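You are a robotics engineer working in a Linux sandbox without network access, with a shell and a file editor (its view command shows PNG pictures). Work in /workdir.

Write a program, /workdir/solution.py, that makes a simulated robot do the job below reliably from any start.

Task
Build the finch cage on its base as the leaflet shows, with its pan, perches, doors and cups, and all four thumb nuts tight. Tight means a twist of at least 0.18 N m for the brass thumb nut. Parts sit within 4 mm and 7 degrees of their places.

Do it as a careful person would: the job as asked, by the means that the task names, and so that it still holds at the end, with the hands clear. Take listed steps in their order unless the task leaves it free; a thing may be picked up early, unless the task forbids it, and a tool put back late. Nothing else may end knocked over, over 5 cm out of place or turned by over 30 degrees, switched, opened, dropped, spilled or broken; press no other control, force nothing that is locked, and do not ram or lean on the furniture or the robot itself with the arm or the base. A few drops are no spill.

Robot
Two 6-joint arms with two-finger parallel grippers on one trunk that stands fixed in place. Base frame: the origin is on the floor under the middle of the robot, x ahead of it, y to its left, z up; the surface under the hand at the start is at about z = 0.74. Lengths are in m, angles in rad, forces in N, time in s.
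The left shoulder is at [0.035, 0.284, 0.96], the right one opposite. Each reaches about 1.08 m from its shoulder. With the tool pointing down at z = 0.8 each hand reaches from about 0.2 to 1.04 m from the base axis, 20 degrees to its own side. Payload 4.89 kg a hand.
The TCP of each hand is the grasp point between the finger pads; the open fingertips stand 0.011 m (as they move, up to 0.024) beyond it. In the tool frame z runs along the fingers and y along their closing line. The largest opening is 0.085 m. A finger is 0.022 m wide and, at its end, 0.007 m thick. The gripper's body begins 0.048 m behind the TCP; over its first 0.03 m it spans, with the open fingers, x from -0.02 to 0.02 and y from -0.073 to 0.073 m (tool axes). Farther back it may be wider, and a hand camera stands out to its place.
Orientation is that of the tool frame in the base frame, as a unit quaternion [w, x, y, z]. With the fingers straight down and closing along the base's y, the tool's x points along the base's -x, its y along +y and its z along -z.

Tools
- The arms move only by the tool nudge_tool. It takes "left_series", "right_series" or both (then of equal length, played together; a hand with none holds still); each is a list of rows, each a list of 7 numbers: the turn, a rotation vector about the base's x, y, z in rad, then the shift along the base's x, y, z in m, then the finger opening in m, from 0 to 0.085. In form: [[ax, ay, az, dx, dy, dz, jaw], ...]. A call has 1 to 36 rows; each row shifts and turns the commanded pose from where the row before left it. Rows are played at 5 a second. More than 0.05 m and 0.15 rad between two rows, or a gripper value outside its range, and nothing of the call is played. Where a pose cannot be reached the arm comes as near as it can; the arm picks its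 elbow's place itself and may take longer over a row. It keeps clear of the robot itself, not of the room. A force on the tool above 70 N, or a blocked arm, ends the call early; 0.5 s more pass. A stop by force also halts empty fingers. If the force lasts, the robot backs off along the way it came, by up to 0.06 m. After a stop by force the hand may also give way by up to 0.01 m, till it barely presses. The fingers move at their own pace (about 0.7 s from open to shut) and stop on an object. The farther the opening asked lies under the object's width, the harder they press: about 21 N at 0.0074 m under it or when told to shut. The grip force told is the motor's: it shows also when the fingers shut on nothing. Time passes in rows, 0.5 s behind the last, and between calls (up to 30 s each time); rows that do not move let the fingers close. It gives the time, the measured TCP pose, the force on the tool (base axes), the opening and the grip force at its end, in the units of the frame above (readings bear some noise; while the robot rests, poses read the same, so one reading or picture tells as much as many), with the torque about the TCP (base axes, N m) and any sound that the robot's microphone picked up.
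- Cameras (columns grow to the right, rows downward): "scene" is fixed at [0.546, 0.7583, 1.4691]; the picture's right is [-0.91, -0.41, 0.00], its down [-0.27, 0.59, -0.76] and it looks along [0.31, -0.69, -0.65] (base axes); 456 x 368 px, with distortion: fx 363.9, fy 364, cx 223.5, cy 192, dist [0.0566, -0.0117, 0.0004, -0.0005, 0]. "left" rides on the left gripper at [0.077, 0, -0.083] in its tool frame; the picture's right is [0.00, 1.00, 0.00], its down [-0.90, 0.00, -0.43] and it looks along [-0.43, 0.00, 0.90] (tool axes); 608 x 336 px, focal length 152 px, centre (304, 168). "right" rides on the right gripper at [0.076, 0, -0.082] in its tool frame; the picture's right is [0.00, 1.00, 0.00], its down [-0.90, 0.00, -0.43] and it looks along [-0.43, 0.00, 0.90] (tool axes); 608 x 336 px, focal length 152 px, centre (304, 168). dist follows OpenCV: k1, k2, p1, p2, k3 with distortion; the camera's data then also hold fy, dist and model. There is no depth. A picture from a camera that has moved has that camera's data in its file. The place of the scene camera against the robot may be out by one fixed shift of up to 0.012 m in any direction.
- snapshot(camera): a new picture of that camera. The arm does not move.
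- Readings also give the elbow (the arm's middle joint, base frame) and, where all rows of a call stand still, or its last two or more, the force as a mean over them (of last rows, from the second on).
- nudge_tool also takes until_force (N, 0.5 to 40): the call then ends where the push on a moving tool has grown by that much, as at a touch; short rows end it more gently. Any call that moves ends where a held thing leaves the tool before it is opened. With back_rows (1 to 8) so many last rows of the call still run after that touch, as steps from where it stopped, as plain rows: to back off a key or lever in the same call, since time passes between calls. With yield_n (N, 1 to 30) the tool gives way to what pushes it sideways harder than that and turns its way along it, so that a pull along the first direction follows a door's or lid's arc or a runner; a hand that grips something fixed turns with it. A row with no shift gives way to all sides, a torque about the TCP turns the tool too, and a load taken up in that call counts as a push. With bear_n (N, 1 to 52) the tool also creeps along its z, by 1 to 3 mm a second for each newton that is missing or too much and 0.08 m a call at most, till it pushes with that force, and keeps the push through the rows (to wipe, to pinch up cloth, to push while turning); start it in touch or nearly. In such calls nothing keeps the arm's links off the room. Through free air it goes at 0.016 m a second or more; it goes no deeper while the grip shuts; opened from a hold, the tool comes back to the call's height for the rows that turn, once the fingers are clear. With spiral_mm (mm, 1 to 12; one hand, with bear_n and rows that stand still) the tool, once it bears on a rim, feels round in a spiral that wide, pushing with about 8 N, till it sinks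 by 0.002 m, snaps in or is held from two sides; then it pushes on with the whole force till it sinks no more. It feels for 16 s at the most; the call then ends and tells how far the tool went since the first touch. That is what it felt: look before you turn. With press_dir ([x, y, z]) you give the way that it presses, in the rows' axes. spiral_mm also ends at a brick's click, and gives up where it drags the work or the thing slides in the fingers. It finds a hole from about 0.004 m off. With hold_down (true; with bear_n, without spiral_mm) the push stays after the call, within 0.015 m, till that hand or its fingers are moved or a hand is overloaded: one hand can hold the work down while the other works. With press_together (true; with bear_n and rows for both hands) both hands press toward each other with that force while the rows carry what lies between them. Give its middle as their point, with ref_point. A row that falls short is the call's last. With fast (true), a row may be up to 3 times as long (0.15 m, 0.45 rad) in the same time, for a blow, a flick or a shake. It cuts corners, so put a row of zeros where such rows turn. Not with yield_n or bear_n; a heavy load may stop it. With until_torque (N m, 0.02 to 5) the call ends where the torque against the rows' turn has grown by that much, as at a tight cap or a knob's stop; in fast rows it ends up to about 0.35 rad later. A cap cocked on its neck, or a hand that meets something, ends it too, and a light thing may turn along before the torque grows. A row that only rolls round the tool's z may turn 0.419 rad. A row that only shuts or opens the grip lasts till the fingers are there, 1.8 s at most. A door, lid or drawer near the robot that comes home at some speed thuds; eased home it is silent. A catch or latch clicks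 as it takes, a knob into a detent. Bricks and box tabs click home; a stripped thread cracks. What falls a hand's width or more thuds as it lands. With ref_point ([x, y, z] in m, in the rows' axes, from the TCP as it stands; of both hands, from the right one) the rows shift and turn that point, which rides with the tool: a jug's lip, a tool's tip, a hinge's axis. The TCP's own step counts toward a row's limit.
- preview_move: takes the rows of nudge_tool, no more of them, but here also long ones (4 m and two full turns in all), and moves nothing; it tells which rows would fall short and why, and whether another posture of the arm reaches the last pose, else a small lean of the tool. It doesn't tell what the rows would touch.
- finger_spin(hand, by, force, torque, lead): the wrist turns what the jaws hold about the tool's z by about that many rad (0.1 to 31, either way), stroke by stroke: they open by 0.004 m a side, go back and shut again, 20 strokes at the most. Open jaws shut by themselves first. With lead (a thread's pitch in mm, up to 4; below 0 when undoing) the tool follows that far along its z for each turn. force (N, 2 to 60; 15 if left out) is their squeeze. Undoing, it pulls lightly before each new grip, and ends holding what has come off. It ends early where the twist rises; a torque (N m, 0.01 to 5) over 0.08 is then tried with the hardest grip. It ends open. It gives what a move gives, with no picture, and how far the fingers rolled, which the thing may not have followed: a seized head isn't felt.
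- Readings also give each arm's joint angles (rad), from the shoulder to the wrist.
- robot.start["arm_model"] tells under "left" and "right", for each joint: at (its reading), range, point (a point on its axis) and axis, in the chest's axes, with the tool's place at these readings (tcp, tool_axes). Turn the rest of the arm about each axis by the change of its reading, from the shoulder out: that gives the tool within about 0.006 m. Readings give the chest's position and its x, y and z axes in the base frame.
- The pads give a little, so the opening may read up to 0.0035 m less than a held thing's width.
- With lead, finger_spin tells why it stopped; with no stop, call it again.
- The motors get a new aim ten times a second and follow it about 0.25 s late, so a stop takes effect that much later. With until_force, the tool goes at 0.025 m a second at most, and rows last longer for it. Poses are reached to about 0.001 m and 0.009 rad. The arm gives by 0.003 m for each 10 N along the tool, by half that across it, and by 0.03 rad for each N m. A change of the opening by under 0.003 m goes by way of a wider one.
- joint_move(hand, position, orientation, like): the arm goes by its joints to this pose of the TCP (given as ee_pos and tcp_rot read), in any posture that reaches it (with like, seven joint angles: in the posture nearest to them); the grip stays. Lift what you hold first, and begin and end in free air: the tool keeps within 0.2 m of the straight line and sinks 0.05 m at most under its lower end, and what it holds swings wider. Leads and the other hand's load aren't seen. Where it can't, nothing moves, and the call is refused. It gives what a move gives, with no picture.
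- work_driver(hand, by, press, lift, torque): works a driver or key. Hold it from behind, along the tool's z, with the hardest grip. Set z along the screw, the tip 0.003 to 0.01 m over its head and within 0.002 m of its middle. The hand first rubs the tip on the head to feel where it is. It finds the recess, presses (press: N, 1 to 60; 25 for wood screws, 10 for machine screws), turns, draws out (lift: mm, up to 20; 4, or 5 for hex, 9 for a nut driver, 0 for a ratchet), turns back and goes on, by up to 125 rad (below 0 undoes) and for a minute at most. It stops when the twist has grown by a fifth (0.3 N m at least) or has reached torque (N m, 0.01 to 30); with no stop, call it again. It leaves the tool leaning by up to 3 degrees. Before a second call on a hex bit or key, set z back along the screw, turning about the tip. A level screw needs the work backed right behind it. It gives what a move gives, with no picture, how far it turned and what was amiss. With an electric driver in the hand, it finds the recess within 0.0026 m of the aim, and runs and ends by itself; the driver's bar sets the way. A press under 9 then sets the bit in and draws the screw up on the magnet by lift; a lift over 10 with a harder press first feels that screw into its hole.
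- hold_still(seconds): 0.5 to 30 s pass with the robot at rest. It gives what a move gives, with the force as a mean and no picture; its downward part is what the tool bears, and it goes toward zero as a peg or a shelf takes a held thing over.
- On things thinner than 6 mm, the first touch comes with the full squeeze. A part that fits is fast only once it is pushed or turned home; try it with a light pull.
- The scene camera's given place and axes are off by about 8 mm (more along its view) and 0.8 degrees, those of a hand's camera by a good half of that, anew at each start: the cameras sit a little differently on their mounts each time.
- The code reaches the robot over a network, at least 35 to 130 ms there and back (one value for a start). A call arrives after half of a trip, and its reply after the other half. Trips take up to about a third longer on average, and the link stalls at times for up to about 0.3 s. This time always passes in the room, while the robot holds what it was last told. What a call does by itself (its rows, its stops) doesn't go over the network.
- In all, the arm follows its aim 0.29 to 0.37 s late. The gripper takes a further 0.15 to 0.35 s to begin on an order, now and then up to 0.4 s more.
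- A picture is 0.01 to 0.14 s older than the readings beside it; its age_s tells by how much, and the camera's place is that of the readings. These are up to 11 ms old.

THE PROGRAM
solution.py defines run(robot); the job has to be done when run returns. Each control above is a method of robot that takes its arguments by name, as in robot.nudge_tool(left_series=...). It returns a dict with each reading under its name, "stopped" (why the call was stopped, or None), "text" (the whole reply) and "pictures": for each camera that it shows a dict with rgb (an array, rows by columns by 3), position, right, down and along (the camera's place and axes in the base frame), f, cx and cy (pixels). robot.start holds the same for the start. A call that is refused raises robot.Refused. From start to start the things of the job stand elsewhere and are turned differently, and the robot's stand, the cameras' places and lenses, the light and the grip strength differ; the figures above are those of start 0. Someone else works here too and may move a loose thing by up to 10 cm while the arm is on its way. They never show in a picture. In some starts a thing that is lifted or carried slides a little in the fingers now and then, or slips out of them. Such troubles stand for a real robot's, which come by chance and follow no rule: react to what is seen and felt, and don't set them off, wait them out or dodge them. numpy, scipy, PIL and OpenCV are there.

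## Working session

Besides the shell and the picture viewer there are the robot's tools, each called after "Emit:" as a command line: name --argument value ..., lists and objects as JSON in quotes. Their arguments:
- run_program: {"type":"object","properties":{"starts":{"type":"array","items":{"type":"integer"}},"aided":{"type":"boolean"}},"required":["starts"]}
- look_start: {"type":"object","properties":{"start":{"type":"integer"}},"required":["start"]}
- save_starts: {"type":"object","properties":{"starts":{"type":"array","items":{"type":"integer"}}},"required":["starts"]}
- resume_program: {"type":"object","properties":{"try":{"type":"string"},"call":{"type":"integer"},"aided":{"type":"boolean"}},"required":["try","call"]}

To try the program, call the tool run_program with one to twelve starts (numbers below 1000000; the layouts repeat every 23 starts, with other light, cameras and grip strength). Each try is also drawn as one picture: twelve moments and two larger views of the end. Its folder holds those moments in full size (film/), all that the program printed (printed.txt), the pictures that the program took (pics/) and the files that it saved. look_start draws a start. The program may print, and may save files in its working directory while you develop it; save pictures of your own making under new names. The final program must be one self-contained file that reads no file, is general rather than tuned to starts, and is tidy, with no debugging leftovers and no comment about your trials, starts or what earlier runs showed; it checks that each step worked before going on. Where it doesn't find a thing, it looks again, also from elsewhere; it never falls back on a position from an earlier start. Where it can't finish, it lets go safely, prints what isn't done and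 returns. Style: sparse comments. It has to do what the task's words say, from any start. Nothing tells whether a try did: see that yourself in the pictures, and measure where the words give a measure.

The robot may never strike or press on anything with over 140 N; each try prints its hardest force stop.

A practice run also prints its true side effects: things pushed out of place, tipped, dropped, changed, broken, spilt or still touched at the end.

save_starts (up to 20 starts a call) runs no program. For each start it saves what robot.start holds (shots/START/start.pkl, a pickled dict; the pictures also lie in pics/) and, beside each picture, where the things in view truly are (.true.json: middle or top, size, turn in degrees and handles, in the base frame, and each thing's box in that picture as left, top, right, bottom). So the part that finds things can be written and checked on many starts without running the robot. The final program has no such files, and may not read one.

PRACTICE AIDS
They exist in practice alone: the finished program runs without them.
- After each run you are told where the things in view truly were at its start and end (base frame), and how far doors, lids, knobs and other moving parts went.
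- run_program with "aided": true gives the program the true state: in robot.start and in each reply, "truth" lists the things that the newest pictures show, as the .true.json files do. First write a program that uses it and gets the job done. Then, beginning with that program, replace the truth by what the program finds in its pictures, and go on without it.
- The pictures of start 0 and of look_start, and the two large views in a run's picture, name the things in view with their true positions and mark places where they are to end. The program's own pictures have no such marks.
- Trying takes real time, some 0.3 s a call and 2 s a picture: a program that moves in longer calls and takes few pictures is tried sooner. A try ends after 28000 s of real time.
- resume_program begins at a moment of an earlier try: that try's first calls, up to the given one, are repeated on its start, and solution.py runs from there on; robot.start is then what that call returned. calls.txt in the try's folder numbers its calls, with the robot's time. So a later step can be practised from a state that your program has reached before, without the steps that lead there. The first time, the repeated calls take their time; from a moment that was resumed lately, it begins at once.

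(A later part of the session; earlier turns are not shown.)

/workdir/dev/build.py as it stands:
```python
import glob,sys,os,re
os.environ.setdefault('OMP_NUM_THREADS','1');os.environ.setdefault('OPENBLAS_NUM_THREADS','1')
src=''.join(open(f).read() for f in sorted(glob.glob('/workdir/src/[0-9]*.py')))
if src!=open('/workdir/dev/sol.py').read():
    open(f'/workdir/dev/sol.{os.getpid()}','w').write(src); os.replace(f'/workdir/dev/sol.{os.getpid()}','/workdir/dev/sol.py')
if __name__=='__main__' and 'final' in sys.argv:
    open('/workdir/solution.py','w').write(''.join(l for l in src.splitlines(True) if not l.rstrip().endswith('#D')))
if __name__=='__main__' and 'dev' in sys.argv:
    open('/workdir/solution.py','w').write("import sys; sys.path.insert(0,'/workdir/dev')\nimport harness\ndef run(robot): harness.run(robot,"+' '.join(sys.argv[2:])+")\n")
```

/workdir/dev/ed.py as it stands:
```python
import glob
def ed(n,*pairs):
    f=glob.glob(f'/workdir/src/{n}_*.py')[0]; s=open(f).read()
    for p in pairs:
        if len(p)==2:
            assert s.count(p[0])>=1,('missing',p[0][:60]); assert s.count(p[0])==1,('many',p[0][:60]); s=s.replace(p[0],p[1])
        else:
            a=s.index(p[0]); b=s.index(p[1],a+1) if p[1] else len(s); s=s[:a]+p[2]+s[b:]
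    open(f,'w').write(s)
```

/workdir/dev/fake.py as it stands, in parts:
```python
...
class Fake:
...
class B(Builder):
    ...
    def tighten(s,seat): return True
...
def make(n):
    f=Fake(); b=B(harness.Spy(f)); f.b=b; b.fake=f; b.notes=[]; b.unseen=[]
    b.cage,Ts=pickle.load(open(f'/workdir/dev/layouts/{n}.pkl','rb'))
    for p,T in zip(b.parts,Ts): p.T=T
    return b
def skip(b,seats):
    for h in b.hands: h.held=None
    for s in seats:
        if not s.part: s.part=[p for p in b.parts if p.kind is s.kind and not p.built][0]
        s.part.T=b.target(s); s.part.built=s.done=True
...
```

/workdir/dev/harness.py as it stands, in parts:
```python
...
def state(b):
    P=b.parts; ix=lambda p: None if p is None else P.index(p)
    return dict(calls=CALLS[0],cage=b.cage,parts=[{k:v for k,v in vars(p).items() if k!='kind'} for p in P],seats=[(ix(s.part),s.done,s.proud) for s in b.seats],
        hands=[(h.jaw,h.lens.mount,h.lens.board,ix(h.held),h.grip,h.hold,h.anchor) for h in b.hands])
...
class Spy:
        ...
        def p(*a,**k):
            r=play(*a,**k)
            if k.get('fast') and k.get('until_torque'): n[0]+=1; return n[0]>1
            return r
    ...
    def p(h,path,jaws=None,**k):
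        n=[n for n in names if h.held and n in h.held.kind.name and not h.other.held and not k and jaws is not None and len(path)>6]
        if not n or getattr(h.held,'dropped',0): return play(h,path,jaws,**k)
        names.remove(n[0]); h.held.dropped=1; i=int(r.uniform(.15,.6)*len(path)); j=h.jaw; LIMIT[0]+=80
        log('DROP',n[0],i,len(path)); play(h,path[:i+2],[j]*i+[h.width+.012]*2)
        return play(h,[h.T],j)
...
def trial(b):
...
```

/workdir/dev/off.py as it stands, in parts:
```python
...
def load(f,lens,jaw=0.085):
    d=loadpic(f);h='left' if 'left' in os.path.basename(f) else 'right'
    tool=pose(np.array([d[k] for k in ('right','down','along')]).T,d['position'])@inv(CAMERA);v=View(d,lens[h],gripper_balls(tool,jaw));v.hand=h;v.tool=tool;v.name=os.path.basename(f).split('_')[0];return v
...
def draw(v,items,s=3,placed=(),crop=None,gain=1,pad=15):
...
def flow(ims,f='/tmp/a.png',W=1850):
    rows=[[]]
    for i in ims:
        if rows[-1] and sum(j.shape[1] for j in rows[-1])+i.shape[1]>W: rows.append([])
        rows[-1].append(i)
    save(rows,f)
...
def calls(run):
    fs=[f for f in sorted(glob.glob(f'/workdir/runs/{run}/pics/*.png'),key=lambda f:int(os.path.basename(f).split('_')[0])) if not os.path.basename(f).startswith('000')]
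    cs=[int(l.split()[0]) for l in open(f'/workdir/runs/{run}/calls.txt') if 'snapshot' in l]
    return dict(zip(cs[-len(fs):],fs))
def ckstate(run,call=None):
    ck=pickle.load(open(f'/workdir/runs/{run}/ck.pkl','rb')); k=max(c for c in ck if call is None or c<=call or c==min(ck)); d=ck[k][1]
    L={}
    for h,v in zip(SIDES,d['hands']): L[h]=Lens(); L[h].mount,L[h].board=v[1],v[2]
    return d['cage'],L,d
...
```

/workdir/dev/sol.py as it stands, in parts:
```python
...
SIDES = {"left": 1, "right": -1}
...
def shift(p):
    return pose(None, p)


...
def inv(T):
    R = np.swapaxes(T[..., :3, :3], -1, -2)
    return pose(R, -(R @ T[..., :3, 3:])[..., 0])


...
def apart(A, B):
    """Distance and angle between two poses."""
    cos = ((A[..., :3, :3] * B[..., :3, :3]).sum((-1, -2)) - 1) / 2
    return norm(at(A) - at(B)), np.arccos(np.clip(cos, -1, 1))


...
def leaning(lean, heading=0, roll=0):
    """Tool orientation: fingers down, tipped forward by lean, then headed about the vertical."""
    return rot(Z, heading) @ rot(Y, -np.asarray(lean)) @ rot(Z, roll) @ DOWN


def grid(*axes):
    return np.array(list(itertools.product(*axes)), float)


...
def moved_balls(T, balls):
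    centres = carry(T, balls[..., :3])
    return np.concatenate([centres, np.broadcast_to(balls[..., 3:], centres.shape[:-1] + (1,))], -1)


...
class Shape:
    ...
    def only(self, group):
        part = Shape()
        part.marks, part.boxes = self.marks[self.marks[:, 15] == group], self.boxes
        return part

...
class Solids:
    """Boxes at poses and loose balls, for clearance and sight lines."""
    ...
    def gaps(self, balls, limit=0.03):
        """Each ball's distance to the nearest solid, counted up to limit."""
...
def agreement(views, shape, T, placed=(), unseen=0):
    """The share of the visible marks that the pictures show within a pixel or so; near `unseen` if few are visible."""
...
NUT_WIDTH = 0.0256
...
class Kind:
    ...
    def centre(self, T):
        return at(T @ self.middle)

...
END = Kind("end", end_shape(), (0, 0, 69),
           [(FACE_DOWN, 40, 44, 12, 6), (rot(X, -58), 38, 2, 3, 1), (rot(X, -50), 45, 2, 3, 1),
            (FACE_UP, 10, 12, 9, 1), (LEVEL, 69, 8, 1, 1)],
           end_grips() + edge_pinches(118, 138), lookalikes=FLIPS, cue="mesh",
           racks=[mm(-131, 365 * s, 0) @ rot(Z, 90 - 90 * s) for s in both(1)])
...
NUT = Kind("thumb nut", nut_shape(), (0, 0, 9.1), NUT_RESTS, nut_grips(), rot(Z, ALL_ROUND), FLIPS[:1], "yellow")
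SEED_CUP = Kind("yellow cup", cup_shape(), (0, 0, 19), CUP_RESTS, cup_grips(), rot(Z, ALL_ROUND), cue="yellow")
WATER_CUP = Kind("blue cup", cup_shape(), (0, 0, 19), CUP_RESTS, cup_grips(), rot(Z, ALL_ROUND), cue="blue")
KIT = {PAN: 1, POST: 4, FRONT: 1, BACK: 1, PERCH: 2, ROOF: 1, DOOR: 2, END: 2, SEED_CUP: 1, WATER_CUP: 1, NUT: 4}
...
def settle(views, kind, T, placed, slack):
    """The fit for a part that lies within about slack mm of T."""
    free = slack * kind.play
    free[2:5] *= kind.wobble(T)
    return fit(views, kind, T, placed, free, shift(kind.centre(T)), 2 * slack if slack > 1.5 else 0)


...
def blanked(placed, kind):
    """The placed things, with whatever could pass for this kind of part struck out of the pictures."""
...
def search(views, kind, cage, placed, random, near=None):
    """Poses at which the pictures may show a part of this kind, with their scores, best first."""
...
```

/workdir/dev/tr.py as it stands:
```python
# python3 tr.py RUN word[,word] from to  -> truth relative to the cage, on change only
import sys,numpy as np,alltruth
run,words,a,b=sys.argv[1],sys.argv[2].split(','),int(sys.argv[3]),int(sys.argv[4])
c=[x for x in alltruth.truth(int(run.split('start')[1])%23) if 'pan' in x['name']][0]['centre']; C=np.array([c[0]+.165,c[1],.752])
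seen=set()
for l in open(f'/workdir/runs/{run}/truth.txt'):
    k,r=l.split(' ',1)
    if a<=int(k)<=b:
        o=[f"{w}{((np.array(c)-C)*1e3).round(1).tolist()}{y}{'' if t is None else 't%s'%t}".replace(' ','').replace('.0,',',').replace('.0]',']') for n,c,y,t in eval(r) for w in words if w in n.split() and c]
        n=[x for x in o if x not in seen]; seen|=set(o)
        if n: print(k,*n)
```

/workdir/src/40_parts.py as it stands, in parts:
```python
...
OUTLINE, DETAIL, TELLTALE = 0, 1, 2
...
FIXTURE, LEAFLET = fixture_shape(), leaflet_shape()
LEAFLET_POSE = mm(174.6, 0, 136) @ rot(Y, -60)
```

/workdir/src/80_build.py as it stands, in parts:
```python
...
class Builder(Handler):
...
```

```bash
cd /workdir/dev; sed -n 1,22p fake.py | cut -c1-220; grep -n "def make" -A 8 fake.py | cut -c1-200; grep -n "def skip" -A 6 fake.py | cut -c1-200; grep -n "def " fake.py | cut -c1-60 | tr '\n' ' '
```

```text
# kinematic test of the planner: python3 fake.py layout.. 
from off import *
import harness,traceback
from harness import log
import sol
class Fake:
    Refused=RuntimeError
    def __init__(s):
        s.start=dict(pickle.load(open('/workdir/shots/0/start.pkl','rb'))); s.t=0; s.state=dict(s.start); s.state.update(left_force=[-3,0,3],right_force=[-3,0,3]); s.b=None; s.turned=0; s.want=None
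    def nudge_tool(s,**kw):
        for h in SIDES:
            if h+'_series' in kw:
                w,x,y,z=s.state[h+'_tcp_rot']; T=pose(Rotation.from_quat([x,y,z,w]).as_matrix(),s.state[h+'_ee_pos']); stop=None
                for r in kw[h+'_series']:
                    k=3 if kw.get('fast') else 1
                    assert norm(r[:3])<=.15*k and norm(r[3:6])<=.05*k,r
                    s.t+=.2
                    if 'until_torque' in kw:
                        s.turned+=norm(r[:3])
                        if s.turned>6.1*2*np.pi: stop='torque grew'; break
                    T=pose((turn(r[:3])@T)[:3,:3],at(T)+r[3:6])
                hand=[x for x in s.b.hands if x.name==h][0]
60:def make(n):
61-    f=Fake(); b=B(harness.Spy(f)); f.b=b; b.fake=f; b.notes=[]; b.unseen=[]
62-    b.cage,Ts=pickle.load(open(f'/workdir/dev/layouts/{n}.pkl','rb'))
63-    for p,T in zip(b.parts,Ts): p.T=T
64-    return b
65-def skip(b,seats):
66-    for h in b.hands: h.held=None
67-    for s in seats:
68-        if not s.part: s.part=[p for p in b.parts if p.kind is s.kind and not p.built][0]
65:def skip(b,seats):
66-    for h in b.hands: h.held=None
67-    for s in seats:
68-        if not s.part: s.part=[p for p in b.parts if p.kind is s.kind and not p.built][0]
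69-        s.part.T=b.target(s); s.part.built=s.done=True
70-sol.print=lambda *a:None
71-harness.QUIET=True
8:    def __init__(s): 10:    def nudge_tool(s,**kw): 30:    def snap(s,h): return type('V',(),dict(T=h.T@CAMERA)) 31:    def locate(s,p): 38:    def confirm(s,*a): pass 39:    def measure(s,*a): pass 40:    def follow_base(s,*a): pass 41:    def refit(s,*a): return 1 42:    def in_place(s,*a): return True 43:    def take_measure(s,*a): pass 44:    def start_thread(s,h,seat,home): s.slide(h,home()); r 45:    def tighten(s,seat): return True 46:    def feel(s,h,goal,*a): return super().feel(h,shift(-. 47:    def let_go(s,h): s.lastT=h.T@h.grip; super().let_go(h 48:    def close_on(s,h,p,T,g): s.fake.want=float(g['width'] 49:    def hand_over(s,g,seats): s.notes.append('HO:'+g.held 50:    def aim(s,*a): 55:    def add(s,seats): 60:def make(n): 65:def skip(b,seats): 
```

```bash
cd /workdir/dev; mkdir -p /tmp/x_start36 /tmp/x_start41; cat > /tmp/trialt.py <<'E'
import sys; sys.path.insert(0,'/workdir/dev')
from fake import *
for st in (36,41):
    os.chdir(f'/tmp/x_start{st}'); harness.F=open('log.txt','w'); b=make(st%23); harness.QUIET=False
    first=[g for g in b.steps if g[0].kind not in (NUT,SEED_CUP,WATER_CUP)]; skip(b,sum(first,[]))
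    def t(seat,b=b): b.fake.turned=0; b.fake.want=NUT_WIDTH; return Builder.tighten(b,seat)
    b.tighten=t
    harness.trial(b)
E
python3 /tmp/trialt.py; for s in 36 41; do grep -A8 -m1 sweep /tmp/x_start$s/log.txt | cut -c1-110;  grep -A7 -m1 nudge /tmp/x_start$s/log.txt | cut -c1-150; grep -c . /tmp/x_start$s/log.txt; grep TROUBLE /tmp/x_start$s/log.txt; done
```

```text
11 sweep left 15 [0.5 0.4 -0.8]
12   mv 29s l 5  [58.2 95.1 239.0] e [0.0 -0.0 0.0] 0.00 F [-3.0 0.0 3.0] w36.6 
13   mv 31s l 5 uf4 [58.2 95.1 217.0] e [0.0 -0.0 0.0] 0.00 F [-3.0 0.0 3.0] w36.6 
14   mv 32s l 1  [58.2 95.1 217.0] e [0.0 0.0 0.0] 0.00 F [-3.0 0.0 3.0] w25.6 
15   mv 36s l 15 uo0.21 [63.0 108.1 216.7] e [0.0 0.0 -0.0] 0.00 F [-3.0 0.0 3.0] w13.6 
16   mv 38s l 6 ffTrue [58.2 95.1 216.7] e [-0.0 -0.0 0.0] 0.00 F [-3.0 0.0 3.0] w36.6 
17   mv 39s l 3  [58.2 95.1 216.7] e [-0.0 -0.0 0.0] 0.00 F [-3.0 0.0 3.0] w13.6 
18   mv 40s l 1  [58.2 95.1 216.7] e [0.0 0.0 0.0] 0.00 F [-3.0 0.0 3.0] w36.6 
19   mv 41s l 3  [58.2 95.1 241.7] e [0.0 0.0 -0.0] 0.00 F [-3.0 0.0 3.0] w36.6 
242
19 TROUBLE the rear left thumb nut has come off its stud
37 TROUBLE the rear left thumb nut has come off its stud
55 TROUBLE the rear left thumb nut has come off its stud
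73 TROUBLE the rear left thumb nut has come off its stud
91 TROUBLE the rear left thumb nut has come off its stud
109 TROUBLE the rear left thumb nut has come off its stud
127 TROUBLE the rear left thumb nut has come off its stud
145 TROUBLE the rear left thumb nut has come off its stud
163 TROUBLE the rear left thumb nut has come off its stud
181 TROUBLE the rear left thumb nut has come off its stud
Traceback (most recent call last):
  File "/tmp/trialt.py", line 8, in <module>
    harness.trial(b)
    ~~~~~~~~~~~~~^^^
  File "/workdir/dev/harness.py", line 143, in trial
    b.build()
    ~~~~~~~^^
  File "/workdir/dev/sol.py", line 1996, in build
    self.add(seats)
    ~~~~~~~~^^^^^^^
  File "/workdir/dev/fake.py", line 56, in add
    try: super().add(seats)
         ~~~~~~~~~~~^^^^^^^
  File "/workdir/dev/sol.py", line 2021, in add
    if not (self.tighten(seat) and self.in_place(seat)):
            ~~~~~~~~~~~~^^^^^^
  File "/tmp/trialt.py", line 6, in t
    def t(seat,b=b): b.fake.turned=0; b.fake.want=NUT_WIDTH; return Builder.tighten(b,seat)
                                                                    ~~~~~~~~~~~~~~~^^^^^^^^
  File "/workdir/dev/sol.py", line 2173, in tighten
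    raise Trouble(f"the {seat.name} has come off its stud")
sol.Trouble: the rear left thumb nut has come off its stud
grep: /tmp/x_start41/log.txt: No such file or directory
grep: /tmp/x_start41/log.txt: No such file or directory
grep: /tmp/x_start41/log.txt: No such file or directory
grep: /tmp/x_start41/log.txt: No such file or directory
```

```bash
cd /workdir/dev; cat > /tmp/trialt.py <<'E'
import sys; sys.path.insert(0,'/workdir/dev')
from fake import *
nt=Fake.nudge_tool
def n2(s,**kw):
    r=nt(s,**kw)
    for h in SIDES:
        if abs(r[h+'_width']-.0136)<.001: r[h+'_width']=s.state[h+'_width']=NUT_WIDTH
    return r
Fake.nudge_tool=n2
for st in (36,41):
    os.chdir(f'/tmp/x_start{st}'); harness.F=open('log.txt','w'); b=make(st%23); harness.QUIET=False; harness.DONE[0]=-1
    first=[g for g in b.steps if g[0].kind not in (NUT,SEED_CUP,WATER_CUP)]; skip(b,sum(first,[]))
    def t(seat,b=b): b.fake.turned=0; return Builder.tighten(b,seat)
    b.tighten=t
    harness.trial(b)
E
python3 /tmp/trialt.py; for s in 36 41; do grep -A8 -m1 sweep /tmp/x_start$s/log.txt | cut -c1-110;  grep -A7 -m1 nudge /tmp/x_start$s/log.txt | cut -c1-150; grep -c . /tmp/x_start$s/log.txt; grep "TROUBLE\|tight at" /tmp/x_start$s/log.txt; done
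```

```text
11 sweep left 15 [0.5 0.4 -0.8]
12   mv 29s l 5  [58.2 95.1 239.0] e [0.0 -0.0 0.0] 0.00 F [-3.0 0.0 3.0] w36.6 
13   mv 31s l 5 uf4 [58.2 95.1 217.0] e [0.0 -0.0 0.0] 0.00 F [-3.0 0.0 3.0] w36.6 
14   mv 32s l 1  [58.2 95.1 217.0] e [0.0 0.0 0.0] 0.00 F [-3.0 0.0 3.0] w25.6 
15   mv 36s l 15 uo0.21 [63.0 108.1 216.7] e [0.0 0.0 -0.0] 0.00 F [-3.0 0.0 3.0] w25.6 
16   mv 38s l 6 ffTrue [58.2 95.1 216.7] e [-0.0 -0.0 0.0] 0.00 F [-3.0 0.0 3.0] w36.6 
17   mv 39s l 3  [58.2 95.1 216.7] e [-0.0 -0.0 0.0] 0.00 F [-3.0 0.0 3.0] w25.6 
18   mv 43s l 15 uo0.21 [63.0 108.1 216.3] e [0.0 0.0 -0.0] 0.00 F [-3.0 0.0 3.0] w25.6 
19   mv 45s l 6 ffTrue [58.2 95.1 216.4] e [-0.0 -0.0 0.0] 0.00 F [-3.0 0.0 3.0] w36.6 
125 == nudge 305s
125 ease right [0.2 0.2 0.2 0.2 0.2 0.2 0.9 0.4 0.5 0.2 0.2 0.2 0.2 0.2 0.2 0.5 0.4 0.3] [0.9 0.2 -0.3]
126   mv 311s l 22  [-289.3 381.4 308.1] e [-0.0 -0.0 0.0] 0.00 F [-3.0 0.0 3.0] w36.6 
127   mv 315s r 17  [-112.4 -4.0 134.5] e [0.0 -0.0 -0.0] 0.00 F [-3.0 0.0 3.0] w4.0 
128   mv 316s r 3 uf3 [-97.4 -4.0 134.5] e [0.0 -0.0 -0.0] 0.00 F [-3.0 0.0 3.0] w4.0 
129   mv 321s r 22 uf1.5 [-86.4 -4.0 134.5] e [0.0 0.0 -0.0] 0.00 F [-3.0 0.0 3.0] w4.0 
130   mv 323s r 4  [-112.4 -4.0 134.5] e [0.0 0.0 -0.0] 0.00 F [-3.0 0.0 3.0] w4.0 
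130 ease right [0.2 0.2 0.2 0.2 0.2 0.2 0.9 0.4 0.5 0.2 0.2 0.2 0.2 0.2 0.2 0.5 0.4 0.3] [0.9 0.2 -0.3]
145
77 tight at 0.09
123 tight at 0.11
146 sweep left 44 [-0.0 0.0 -1.0]
147   mv 32s l 22  [-65.0 -100.0 237.5] e [0.0 0.0 0.0] 0.00 F [-3.0 0.0 3.0] w36.6 
148   mv 33s l 5 uf4 [-65.0 -100.0 215.5] e [0.0 0.0 0.0] 0.00 F [-3.0 0.0 3.0] w36.6 
149   mv 34s l 1  [-65.0 -100.0 215.5] e [0.0 0.0 0.0] 0.00 F [-3.0 0.0 3.0] w25.6 
151   mv 45s l 44 uo0.21 [-65.0 -100.0 214.6] e [0.0 0.0 -0.0] 0.00 F [-3.0 0.0 3.0] w25.6 
152   mv 48s l 16 ffTrue [-65.0 -100.0 214.6] e [0.0 0.0 0.0] 0.00 F [-3.0 0.0 3.0] w36.6 
153   mv 50s l 3  [-65.0 -100.0 214.6] e [0.0 0.0 0.0] 0.00 F [-3.0 0.0 3.0] w25.6 
155   mv 60s l 44 uo0.21 [-65.0 -100.0 213.6] e [0.0 0.0 -0.0] 0.00 F [-3.0 0.0 3.0] w25.6 
156   mv 64s l 16 ffTrue [-65.0 -100.0 213.6] e [0.0 0.0 -0.0] 0.00 F [-3.0 0.0 3.0] w36.6 
260 == nudge 315s
260 ease left [0.2 0.2 0.2 0.2 0.2 0.2 0.3 0.3 0.3 0.2 0.2 0.2 0.2 0.2 0.2 0.7 0.7 0.7] [0.9 0.0 -0.3]
261   mv 318s r 14  [-240.4 -479.2 308.9] e [-0.0 0.0 -0.0] 0.00 F [-3.0 0.0 3.0] w36.6 
262   mv 322s l 14  [-112.8 -0.0 134.5] e [-0.0 -0.0 -0.0] 0.00 F [-3.0 0.0 3.0] w4.0 
263   mv 323s l 4 uf3 [-97.8 -0.0 134.5] e [-0.0 -0.0 0.0] 0.00 F [-3.0 0.0 3.0] w4.0 
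264   mv 324s l 2 uf1.5 [-96.9 -0.0 134.5] e [-0.0 0.0 0.0] 0.00 F [-3.0 0.0 3.0] w4.0 
265   mv 325s l 2 uf1.5 [-95.9 -0.0 134.5] e [0.0 -0.0 -0.0] 0.00 F [-3.0 0.0 3.0] w4.0 
266   mv 327s l 2 uf1.5 [-95.0 -0.0 134.5] e [0.0 0.0 0.0] 0.00 F [-3.0 0.0 3.0] w4.0 
157
179 tight at 0.11
258 tight at 0.09
```

```bash
cd /workdir/dev; python3 - <<'E'
from ed import ed
ed(80,("leaning(*grid((60, 70, 80), (-10, 0, 10)).T)","leaning([70])"))
E
python3 /tmp/trialt.py; tail -3 /tmp/x_start41/log.txt | cut -c1-100; cd ..; python3 dev/build.py dev "guard=200,then=harness.trial"
```

```text
278   mv 341s l 4 uf3 [-97.8 0.0 134.5] e [-0.0 0.0 0.0] 0.00 F [-3.0 0.0 3.0] w4.0 
279   mv 346s l 23 uf4 [-86.8 0.0 134.5] e [0.0 0.0 0.0] 0.00 F [-3.0 0.0 3.0] w4.0 
280   mv 348s l 4  [-112.8 -0.0 134.5] e [0.0 -0.0 -0.0] 0.00 F [-3.0 0.0 3.0] w4.0 
```

Emit:
run_program --starts '[13,18,36,41]' --aided true

```text
start 13: the program ran to its end; ended at 1326 s after 612 calls; force stops 0; side effects: none; picture: runs/032_start13/film.png
truly, at the start (base frame, m): zinc sand pan middle [0.745, 0.0, 0.763], turned -90.0 degrees; grooved post middle [0.915, 0.225, 0.824], turned -90.0 degrees; grooved post middle [0.915, -0.225, 0.824], turned -90.0 degrees; grooved post middle [0.915, 0.287, 0.824], turned -90.0 degrees; grooved post middle [0.915, -0.287, 0.824], turned -90.0 degrees; cage front middle [1.003, 0.333, 0.821], turned -90.0 degrees; cage back middle [1.071, 0.333, 0.821], turned 90.0 degrees; ringed cage end middle [0.754, 0.355, 0.77], turned -80.0 degrees; yellow seed cup middle [0.801, 0.456, 0.759], turned -91.0 degrees; sliding mesh door middle [0.71, 0.124, 0.763], turned 173.0 degrees; wooden perch middle [0.754, -0.265, 0.769], turned 0.0 degrees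; ringed cage end middle [0.711, -0.441, 0.774], turned 29.0 degrees; blue water cup middle [0.928, -0.435, 0.771], turned -166.0 degrees; sliding mesh door middle [0.841, 0.197, 0.762], turned 167.0 degrees; wooden perch middle [0.819, -0.265, 0.769], turned 0.0 degrees; cage roof middle [1.105, -0.372, 0.776], turned 55.0 degrees
truly, at the end (base frame, m): zinc sand pan middle [0.877, -0.003, 0.769], turned -89.0 degrees; grooved post middle [0.974, 0.099, 0.854], turned 1.0 degrees; grooved post middle [0.976, -0.101, 0.854], turned 179.0 degrees; grooved post middle [0.844, 0.099, 0.854], turned -90.0 degrees; grooved post middle [0.846, -0.101, 0.854], turned -89.0 degrees; cage front middle [0.847, 0.0, 0.855], turned -90.0 degrees; cage back middle [0.969, 0.0, 0.855], turned 90.0 degrees; ringed cage end middle [0.91, 0.123, 0.855], turned -180.0 degrees; yellow seed cup middle [0.801, 0.456, 0.759], turned -91.0 degrees; sliding mesh door middle [0.832, -0.046, 0.821], turned -90.0 degrees; wooden perch middle [0.908, 0.045, 0.883], turned 90.0 degrees; ringed cage end middle [0.912, -0.077, 0.855], turned 0.0 degrees; blue water cup middle [0.928, -0.436, 0.771], turned -166.0 degrees; sliding mesh door middle [0.831, 0.045, 0.822], turned -90.0 degrees; wooden perch middle [0.909, -0.044, 0.883], turned -90.0 degrees; cage roof middle [0.909, -0.001, 0.95], turned 90.0 degrees

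start 18: the program ran to its end; ended at 1142 s after 531 calls; force stops 0; side effects: none; picture: runs/032_start18/film.png
truly, at the start (base frame, m): zinc sand pan middle [0.695, 0.1, 0.763], turned -90.0 degrees; grooved post middle [0.865, 0.325, 0.824], turned -90.0 degrees; grooved post middle [0.865, -0.125, 0.824], turned -90.0 degrees; grooved post middle [0.865, 0.387, 0.824], turned -90.0 degrees; grooved post middle [0.865, -0.187, 0.824], turned -90.0 degrees; cage front middle [0.953, 0.433, 0.821], turned -90.0 degrees; cage back middle [1.021, 0.433, 0.821], turned 90.0 degrees; ringed cage end middle [0.768, 0.466, 0.773], turned -156.0 degrees; yellow seed cup middle [0.619, 0.419, 0.771], turned 79.0 degrees; sliding mesh door middle [0.674, 0.437, 0.762], turned -125.0 degrees; wooden perch middle [0.704, -0.165, 0.769], turned 0.0 degrees; ringed cage end middle [0.676, -0.341, 0.768], turned -149.0 degrees; blue water cup middle [0.833, -0.324, 0.771], turned 169.0 degrees; sliding mesh door middle [0.78, 0.265, 0.76], turned 175.0 degrees; wooden perch middle [0.769, -0.165, 0.769], turned 0.0 degrees; cage roof middle [1.054, -0.262, 0.776], turned -86.0 degrees
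truly, at the end (base frame, m): zinc sand pan middle [0.827, 0.102, 0.769], turned -90.0 degrees; grooved post middle [0.925, 0.2, 0.854], turned -180.0 degrees; grooved post middle [0.924, -0.001, 0.854], turned 0.0 degrees; grooved post middle [0.796, 0.2, 0.854], turned -90.0 degrees; grooved post middle [0.795, 0.0, 0.854], turned -91.0 degrees; cage front middle [0.797, 0.101, 0.855], turned -90.0 degrees; cage back middle [0.918, 0.101, 0.855], turned 90.0 degrees; ringed cage end middle [0.86, 0.223, 0.855], turned -179.0 degrees; yellow seed cup middle [0.619, 0.419, 0.771], turned 79.0 degrees; sliding mesh door middle [0.782, 0.056, 0.821], turned -90.0 degrees; wooden perch middle [0.858, 0.145, 0.883], turned 91.0 degrees; ringed cage end middle [0.859, -0.023, 0.855], turned 0.0 degrees; blue water cup middle [0.833, -0.324, 0.771], turned 169.0 degrees; sliding mesh door middle [0.782, 0.145, 0.821], turned -90.0 degrees; wooden perch middle [0.858, 0.056, 0.883], turned -90.0 degrees; cage roof middle [0.86, 0.099, 0.95], turned -90.0 degrees

start 36: the program ran to its end; ended at 1330 s after 601 calls; force stops 0; side effects: none; picture: runs/032_start36/film.png
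truly, at the start (base frame, m): zinc sand pan middle [0.745, 0.0, 0.763], turned -90.0 degrees; grooved post middle [0.915, 0.225, 0.824], turned -90.0 degrees; grooved post middle [0.915, -0.225, 0.824], turned -90.0 degrees; grooved post middle [0.915, 0.287, 0.824], turned -90.0 degrees; grooved post middle [0.915, -0.287, 0.824], turned -90.0 degrees; cage front middle [1.003, 0.333, 0.821], turned -90.0 degrees; cage back middle [1.071, 0.333, 0.821], turned 90.0 degrees; ringed cage end middle [0.754, 0.355, 0.77], turned -80.0 degrees; yellow seed cup middle [0.801, 0.456, 0.759], turned -91.0 degrees; sliding mesh door middle [0.71, 0.124, 0.763], turned 173.0 degrees; wooden perch middle [0.754, -0.265, 0.769], turned 0.0 degrees; ringed cage end middle [0.711, -0.441, 0.774], turned 29.0 degrees; blue water cup middle [0.928, -0.435, 0.771], turned -166.0 degrees; sliding mesh door middle [0.841, 0.197, 0.762], turned 167.0 degrees; wooden perch middle [0.819, -0.265, 0.769], turned 0.0 degrees; cage roof middle [1.105, -0.372, 0.776], turned 55.0 degrees
truly, at the end (base frame, m): zinc sand pan middle [0.879, -0.001, 0.769], turned -90.0 degrees; grooved post middle [0.976, 0.1, 0.854], turned 1.0 degrees; grooved post middle [0.975, -0.101, 0.854], turned 180.0 degrees; grooved post middle [0.846, 0.1, 0.854], turned -90.0 degrees; grooved post middle [0.846, -0.1, 0.854], turned -91.0 degrees; cage front middle [0.847, -0.001, 0.855], turned -90.0 degrees; cage back middle [0.969, -0.001, 0.855], turned 90.0 degrees; ringed cage end middle [0.911, 0.124, 0.855], turned 180.0 degrees; yellow seed cup middle [0.801, 0.456, 0.759], turned -91.0 degrees; sliding mesh door middle [0.832, -0.047, 0.821], turned -90.0 degrees; wooden perch middle [0.909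, 0.044, 0.883], turned 91.0 degrees; ringed cage end middle [0.911, -0.125, 0.855], turned 0.0 degrees; blue water cup middle [0.928, -0.435, 0.771], turned -166.0 degrees; sliding mesh door middle [0.833, 0.044, 0.821], turned -90.0 degrees; wooden perch middle [0.91, -0.046, 0.883], turned -90.0 degrees; cage roof middle [0.911, -0.001, 0.95], turned 90.0 degrees

start 41: the program ran to its end; ended at 1238 s after 552 calls; force stops 0; side effects: none; picture: runs/032_start41/film.png
truly, at the start (base frame, m): zinc sand pan middle [0.695, 0.1, 0.763], turned -90.0 degrees; grooved post middle [0.865, 0.325, 0.824], turned -90.0 degrees; grooved post middle [0.865, -0.125, 0.824], turned -90.0 degrees; grooved post middle [0.865, 0.387, 0.824], turned -90.0 degrees; grooved post middle [0.865, -0.187, 0.824], turned -90.0 degrees; cage front middle [0.953, 0.433, 0.821], turned -90.0 degrees; cage back middle [1.021, 0.433, 0.821], turned 90.0 degrees; ringed cage end middle [0.768, 0.466, 0.773], turned -156.0 degrees; yellow seed cup middle [0.619, 0.419, 0.771], turned 79.0 degrees; sliding mesh door middle [0.674, 0.437, 0.762], turned -125.0 degrees; wooden perch middle [0.704, -0.165, 0.769], turned 0.0 degrees; ringed cage end middle [0.676, -0.341, 0.768], turned -149.0 degrees; blue water cup middle [0.833, -0.324, 0.771], turned 169.0 degrees; sliding mesh door middle [0.78, 0.265, 0.76], turned 175.0 degrees; wooden perch middle [0.769, -0.165, 0.769], turned 0.0 degrees; cage roof middle [1.054, -0.262, 0.776], turned -86.0 degrees
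truly, at the end (base frame, m): zinc sand pan middle [0.829, 0.1, 0.769], turned -90.0 degrees; grooved post middle [0.925, 0.199, 0.854], turned 180.0 degrees; grooved post middle [0.925, 0.0, 0.854], turned 0.0 degrees; grooved post middle [0.795, 0.2, 0.854], turned -90.0 degrees; grooved post middle [0.794, -0.001, 0.854], turned -90.0 degrees; cage front middle [0.796, 0.1, 0.855], turned -90.0 degrees; cage back middle [0.919, 0.1, 0.855], turned 90.0 degrees; ringed cage end middle [0.861, 0.223, 0.855], turned -180.0 degrees; yellow seed cup middle [0.619, 0.419, 0.771], turned 79.0 degrees; sliding mesh door middle [0.781, 0.055, 0.821], turned -90.0 degrees; wooden perch middle [0.859, 0.144, 0.883], turned 90.0 degrees; ringed cage end middle [0.86, -0.024, 0.855], turned 0.0 degrees; blue water cup middle [0.833, -0.324, 0.771], turned 169.0 degrees; sliding mesh door middle [0.782, 0.145, 0.821], turned -90.0 degrees; wooden perch middle [0.859, 0.054, 0.883], turned -90.0 degrees; cage roof middle [0.86, 0.1, 0.95], turned -90.0 degrees
```

```bash
cd /workdir/dev; L=../runs/032_start13/log.txt; grep "stock end" $L; a=$(grep -n "== left end" $L | head -1 | cut -d: -f1); b=$(grep -n "== left perch" $L | head -1 | cut -d: -f1); sed -n "${a},${b}p" $L | grep -v " mv \| base \| lift " | cut -c1-190; grep "stock end\|track end\|check .* end" ../runs/032_start36/log.txt | cut -c1-150; grep -A1 "track end" ../runs/032_start36/log.txt | grep near
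```

```text
52 stock end 0.67[-144,357,38]t58E[0,-1,0] 0.38[-218,-444,39]t33E[-2,6,4] 0.37[276,-380,21]t108E[463,59,-20]
98 stock end 0.72[-143,357,38]t58E[0,-1,0] 0.64[-215,-450,36]t90E[0,-1,-1] 0.38[240,-394,36]t55E[426,44,-5]
258 == left end 532s cpu71 07:42
263 track end 0.71[-143,357,38]t58E[0,-1,0]
263 near 0.72[-143,357,38]t58E[0,-1,0] 0.47[-155,356,2]t89E[1,0,7]
263 pick end left 0.67 at[-5.1 0.0 142.7] z[0.4 0.0 -0.9] skew0 open21 world z[0.7 0.5 -0.5] x[0.5 -0.9 -0.2]
265 confirm 0.78 True 0.72[-143,357,38]t58E[0,-1,0]
268 put left end left tool z [0.4 0.0 -0.9] x [-0.9 -0.0 -0.4]
269 MOVED in hand [3.1 0.6 3.8] down is [0.4 -0.0 0.9]
272 inhand 2 0.47 [1.2 -1.1 5.3 0.4 0.6 -0.1] SLID 0.67 [1.2 -1.1 5.3 0.4 0.6 -0.1] [0,99,267]t1E[0,-2,-1]
275 probe 0 13.45 [0,99,230]t0E[0,-1,-1]
276 left 0.15 True
280 check left end 0.82 [-0.4 -0.1 -0.4] [-0.2 0.1 -0.1] [0,100,103]t0E[1,-1,-1]
280 == right end 582s cpu75 07:44
285 track end 0.38[-216,-450,34]t89E[-3,3,8]
285 near 0.61[-212,-452,27]t90E[-29,-13,33] 0.46[-160,-379,61]t84E[35,62,27]
289 track end 0.56[-212,-450,28]t90E[-28,-11,34]
289 near 0.58[-128,-425,48]t90E[62,17,15] 0.53[-212,-451,27]t92E[-27,-13,34]
289 pick end right 5.40 at[-63.7 0.0 74.1] z[0.9 0.0 -0.4] skew0 open21 world z[-0.5 -0.6 -0.6] x[0.6 -0.7 0.2]
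292 confirm 0.53 True 0.66[-212,-450,28]t91E[-29,-11,34]
295 meet [-222.4 -51.4 118.1] [0.7 0.7 -0.1] at[9.5 0.0 141.0] z[-0.7 0.0 -0.7] skew0 open21 world z[0.0 -0.6 -0.8] x[0.8 0.5 -0.4]
299 inhand 2 0.47 [0.5 -0.6 -3.3 0.1 0.4 0.3] SLID 0.61 [0.5 -0.6 -3.3 0.1 0.4 0.3] [-186,-3,130]t33E[-31,26,-23]
299 meet [-221.4 -51.3 118.5] [0.7 0.7 -0.1] at[9.5 0.0 141.0] z[-0.7 0.0 -0.7] skew0 open21 world z[-0.0 -0.7 -0.8] x[0.8 0.5 -0.4]
302 inhand 3 0.49 [0.6 0.1 -2.9 0.1 0.3 0.6] SLID 0.57 [0.6 0.1 -2.9 0.1 0.3 0.6] [-186,-2,129]t33E[-31,26,-22]
307 put right end left tool z [0.7 0.0 -0.7] x [-0.7 -0.0 -0.7]
311 inhand 2 0.46 [3.3 -0.8 0.7 0.1 -0.1 -0.0] SLID 0.55 [3.3 -0.8 0.7 0.1 -0.1 -0.0] [-2,-101,270]t0E[-1,-47,-2]
314 probe 0 13.94 [1,-99,229]t0E[-1,-46,-2]
316 left -1.54 True
320 check right end 0.56 [0.1 -1.2 -0.7] [0.2 0.0 0.7] [0,-100,103]t0E[-1,-47,-1]
325 check right end 0.55 [0.9 -1.4 -0.7] [0.4 0.1 0.2] [0,-100,103]t0E[-1,-47,-1]
325 == left perch 702s cpu85 07:47
52 stock end 0.68[-144,358,37]t58E[1,0,0] 0.44[215,-342,42]t60E[402,104,1] 0.40[-221,-444,34]t144E[-5,5,-2]
98 stock end 0.73[-144,358,38]t58E[1,0,0] 0.62[-215,-450,35]t90E[1,-1,-2] 0.42[180,-469,25]t78E[368,-28,-16]
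266 track end 0.73[-144,357,38]t58E[1,0,0]
283 check left end 0.81 [0.9 1.1 0.5] [0.1 0.2 0.1] [0,100,103]t0E[0,-2,-1]
288 track end 0.39[-216,-452,34]t90E[-1,2,8]
305 check right end 0.81 [0.3 0.1 -0.7] [-0.5 0.3 -0.2] [0,-100,103]t0E[0,0,-1]
266 near 0.73[-144,357,38]t58E[1,0,0] 0.47[-153,350,3]t88E[4,-6,8]
288 near 0.71[-215,-452,28]t90E[-1,-1,-1] 0.57[-110,-382,50]t100E[85,62,16]
```

```bash
cd /workdir/dev; for s in 13 18 36 41; do r=032_start$s; a=$(grep "== left perch" ../runs/$r/log.txt | head -1 | cut -d' ' -f1); echo $r $(grep " == " ../runs/$r/log.txt | awk '{print $1":"$3$4$(NF)}' | tail -6 | tr '\n' ' ') $(grep -c REFUSED ../runs/$r/log.txt); python3 tr.py $r perch $a 2000 | grep ",13[012]\]" | sed 's/perch//g; s/,13[012]\]-\?[0-9.]*t[0-9]*/]/g' | cut -c1-70 | tr '\n' ';' | cut -c1-1000; echo; a=$(grep "== nudge" ../runs/$r/log.txt | head -1 | cut -d' ' -f1); python3 tr.py $r post,front,perch $a 2000 | cut -c1-250; done
```

```text
032_start13 366:leftdoor07:49 405:rightdoor07:52 438:roof948s07:54 460:rearleft07:55 546:frontleft08:05 595:nudge1291s1291s 0
341 [0,-44];342 [0,-45];362 [-1,45];401 [-2,45];434 [1,-45];435 [1,-45];486 [-2,44];494 [-1,44];500 [1,-45];503 [-1,44] [1,-45];506 [-1,44];508 [0,-45];513 [-2,43] [1,-46];516 [0,-46];521 [-2,44];522 [0,-46];524 [1,-46];528 [-3,44];531 [-3,43];537 [-4,44] [-2,-45];538 [-3,44] [-1,-45];568 [-4,44];607 [-1,-46];611 [-1,-44];

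595 post[64,99,102]1.0t0 post[66,-101,102]179.0t0 post[-66,99,102]-90.0t0 post[-64,-101,102]-89.0t0 front[-64,-2,103]-89.0t0 perch[-4,44,131]91.0t90 perch[-1,-45,131]-89.0t90
603 perch[-3,44,131]91.0t90
604 perch[0,-45,131]-89.0t90
605 front[-63,-2,103]-90.0t1 perch[-2,44,131]91.0t90
606 front[-63,-2,103]-90.0t0
607 perch[-1,-46,131]-89.0t90
610 front[-63,0,103]-90.0t0 perch[-2,45,131]90.0t90 perch[0,-45,131]-90.0t90
611 perch[-1,-44,131]-90.0t90
032_start18 295:leftdoor07:45 329:rightdoor07:47 363:roof770s07:49 384:frontright07:51 435:rearright07:57 521:nudge1115s1115s 0
268 [0,-44];290 [-1,45];291 [-2,45];292 [-1,44];325 [-2,44] [-1,-44];358 [0,44];398 [-2,-47];414 [-1,-47];423 [-2,-47];451 [-1,-47];460 [-2,-46];461 [-3,44];465 [-2,44];469 [-3,44] [-2,-46];473 [-4,44] [-3,-46];474 [-1,-46];479 [-2,-45];480 [-2,45] [-2,-45];485 [-2,45] [-2,-44];486 [-1,-45];490 [-3,45] [-3,-45];491 [-2,-44];497 [-1,45];502 [-3,-45];503 [-4,45] [-4,-45];

521 post[65,100,102]-180.0t0 post[64,-101,102]0.0t0 post[-64,100,102]-90.0t0 post[-65,-100,102]-91.0t0 front[-63,0,103]-90.0t1 perch[-2,45,131]91.0t90 perch[-2,-44,131]-90.0t90
525 front[-62,0,103]-90.0t0 perch[-1,45,131]90.0t90 perch[-1,-44,131]-90.0t90
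529 front[-62,1,103]-90.0t0
530 front[-63,1,103]-90.0t1
032_start36 349:leftdoor07:47 382:rightdoor07:50 421:roof877s07:52 443:rearleft07:54 536:frontleft08:07 591:nudge1302s1302s 0
322 [0,-44];324 [1,-46];344 [2,44];346 [1,44];378 [2,-46];415 [0,44];416 [1,-46];458 [-1,44] [0,-45];459 [1,-45];466 [0,-46];496 [-1,44];570 [0,44];

591 post[66,100,102]1.0t0 post[65,-101,102]180.0t0 post[-64,100,102]-91.0t0 post[-65,-100,102]-91.0t0 front[-63,-1,103]-90.0t0 perch[-1,44,131]90.0t90 perch[0,-46,131]-90.0t90
595 front[-62,-1,103]-90.0t0 perch[1,44,131]90.0t90 perch[1,-46,131]-90.0t90
596 front[-63,-1,103]-90.0t1
599 post[-64,100,102]-90.0t0 post[-64,-100,102]-91.0t0
600 perch[-1,44,131]91.0t90
032_start41 294:leftdoor07:45 327:rightdoor07:47 365:roof768s07:49 386:frontright07:51 443:rearright08:01 536:nudge1208s1208s 0
266 [1,-44];290 [1,45];322 [0,45] [0,-44];323 [1,-45];324 [1,-45];382 [0,-45];481 [-1,-45];490 [0,46];493 [-1,-44];496 [-1,46];501 [-1,46];504 [-1,45];547 [-1,44];550 [1,44] [0,-46];551 [-1,-46];

536 post[65,99,102]180.0t0 post[65,-100,102]0.0t0 post[-65,100,102]-90.0t0 post[-66,-101,102]-90.0t0 front[-64,0,103]-90.0t0 perch[-1,45,131]90.0t90 perch[-1,-44,131]-90.0t90
545 front[-63,0,103]-90.0t0 perch[0,45,131]90.0t90 perch[0,-44,131]-90.0t90
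546 perch[1,45,131]90.0t90
547 front[-64,0,103]-90.0t1 perch[-1,44,131]90.0t90 perch[-1,-45,131]-90.0t90
550 perch[1,44,131]90.0t90 perch[0,-46,131]-90.0t90
551 perch[-1,-46,131]-90.0t90
```

```bash
cd /workdir/dev; cat > /tmp/endt.py <<'E'
import sys; sys.path.insert(0,'/workdir/dev')
from off import *
run='032_start13'; c=calls(run); C,L,d=ckstate(run,280); kinds=[k for k,n in KIT.items() for _ in range(n)]
P=[(FIXTURE.boxes,C),(LEAFLET.boxes,C@LEAFLET_POSE)]+[(k.shape.boxes,p['T']) for k,p in zip(kinds,d['parts']) if p['T'] is not None and (k is not END or p['built'])]
T0=[p['T'] for k,p in zip(kinds,d['parts']) if k is END and not p['built']][0]; ims=[]
K=[k for k in sorted(c) if 281<=k<=292]; print(K)
for g in (K[:2],K[2:4]):
    V=[load(c[i],L,.06) for i in g]
    T=settle(V,END,shift((0.002,-.001,-.008))@T0,P,2)[1]
    for U in T@END.lookalikes:
        s,W=settle(V,END,U,P,1)
        print(g,'tell %.2f'%agreement(V,END.shape.only(TELLTALE),U,P),'blanked %.2f'%agreement(V,END.shape.only(TELLTALE),U,blanked(P,END)),'gap %.1f'%(1e3*Solids(P).gaps(moved_balls(U,END.balls),.005).min()),'fit %.2f'%s,END.centre(inv(C)@W)*1e3)
    for seed in range(4):
        s,W=search(V,END,C,P,np.random.default_rng(seed),END.centre(T0))[0]; print('  search %.2f'%s,END.centre(inv(C)@W)*1e3,apart(W,T@END.lookalikes)[1].argmin())
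    ims+=[draw(v,[(END.shape.only(TELLTALE),T),(END.shape.only(OUTLINE),T)],2,P,'auto',pad=15) for v in V]
flow(ims)
E
python3 /tmp/endt.py; grep -n "def end_shape" -A 14 ../src/40_parts.py; sed -n 1,25p tchk.py | cut -c1-200
```

```text
[283, 285, 287, 289, 292]
[283, 285] tell 0.49 blanked 0.49 gap -5.8 fit 0.51 [-212.55 -451.3    27.15]
[283, 285] tell 0.31 blanked 0.31 gap -5.7 fit 0.47 [-212.88 -451.64   27.5 ]
[283, 285] tell 0.32 blanked 0.32 gap -9.0 fit 0.47 [-212.83 -451.23   27.28]
[283, 285] tell 0.22 blanked 0.22 gap -5.7 fit 0.44 [-212.91 -451.74   27.67]
  search 0.52 [-211.28 -452.56   26.06] 3
  search 0.65 [-212.7  -451.49   26.85] 0
  search 0.60 [-212.33 -451.77   26.76] 1
  search 0.65 [-212.81 -451.7    27.15] 0
[287, 289] tell 0.38 blanked 0.38 gap -7.5 fit 0.47 [-214.9  -451.86   26.61]
[287, 289] tell 0.31 blanked 0.31 gap -7.5 fit 0.42 [-214.85 -451.71   26.86]
[287, 289] tell 0.28 blanked 0.28 gap -8.9 fit 0.44 [-214.65 -451.69   26.57]
[287, 289] tell 0.22 blanked 0.22 gap -7.5 fit 0.40 [-214.61 -451.58   26.66]
  search 0.59 [-125.68 -422.71   46.57] 3
  search 0.62 [-120.59 -417.7    43.82] 3
  search 0.60 [-125.57 -405.42   43.55] 1
  search 0.57 [-212.21 -450.17   28.09] 3
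115:def end_shape():
116-    s = panel_shape(118)
117-    s.circle(np.array([0, RING_Y, RING_Z]), 19.5, wire=0.9)
118-    for x in both(5):
119-        s.wire((x, -1.5, 61), (x, -1.5, 74), radius=0.9)
120-    s.solid(both(20), (1.5, 47.5), (RING_Z - 1.5, RING_Z + 1.5), CLEAR)
121-    return s
122-
123-
124-def door_shape():
125-    s = Shape(6)
126-    s.wire((-28.8, 0, 1.2), (28.8, 0, 1.2), (28.8, 0, 58.8), (-28.8, 0, 58.8), (-28.8, 0, 1.2), radius=1.2)
127-    s.solid(both(30), both(1.2), (0, 60), MESH)
128-    s.group = DETAIL
129-    for k in 9.5 * np.arange(-2.5, 3):
from off import *
import harness,re
class R0:
    start=pickle.load(open('/workdir/shots/0/start.pkl','rb')); Refused=RuntimeError
harness.QUIET=True; harness.F=open('/dev/null','w')
def checks(run):
    c=calls(run); ck=pickle.load(open(f'/workdir/runs/{run}/ck.pkl','rb'))
    for l in open(f'/workdir/runs/{run}/log.txt'):
        m=re.match(r'(\d+) check ([a-z ]+) \d',l)
        if not m: continue
        n=int(m[1]); later=[k for k in ck if k>=n]
        b=Builder(R0); harness.restore(b,ck[min(later) if later else max(ck)][1]); seat=[s for s in b.seats if s.name==m[2]][0]
        if seat.part is None: seat.part=[p for p in b.parts if p.kind is seat.kind and not p.built][0]
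        V=[load(c[k],{h.name:h.lens for h in b.hands},.04) for k in sorted(k for k in c if k<=n)[-2:]]
        if V[0].hand!=V[1].hand:
            for v,w in (V,V[::-1]):
                B=np.vstack([v.balls,gripper_balls(w.tool,.04),arm_balls(SIDES[w.hand],w.tool)]); v.balls=B[carry(inv(v.given),B[:,:3])[:,2]>0]
        yield n,b,seat,V,l.split('E')[-1].strip()
if __name__=='__main__':
  for run in sys.argv[1:]:
    for n,b,seat,V,E in checks(run):
        kind,T=seat.kind,b.target(seat); P=b.placed(seat.part); piv=shift(kind.centre(T))
        s,U=fit(V,kind,T,P,kind.play,piv,3); R=[r for r in rival_fits(V,kind,T,P,2*kind.play*[1,1,1,.5,.5,.5],piv,b.random) if norm(kind.centre(r[1])-kind.centre(T))>.004]
        r,W=max(R,key=lambda r:r[0]) if R else (0,T)
        if r>s-.03 or s<.45: print(run[-2:],n,seat.name,'%.2f'%s,((kind.centre(U)-kind.centre(T))*1e3).round(1),'rival %.2f'%r,((kind.centre(W)-kind.centre(T))*1e3).round(1),'E',E,flush=True)
```

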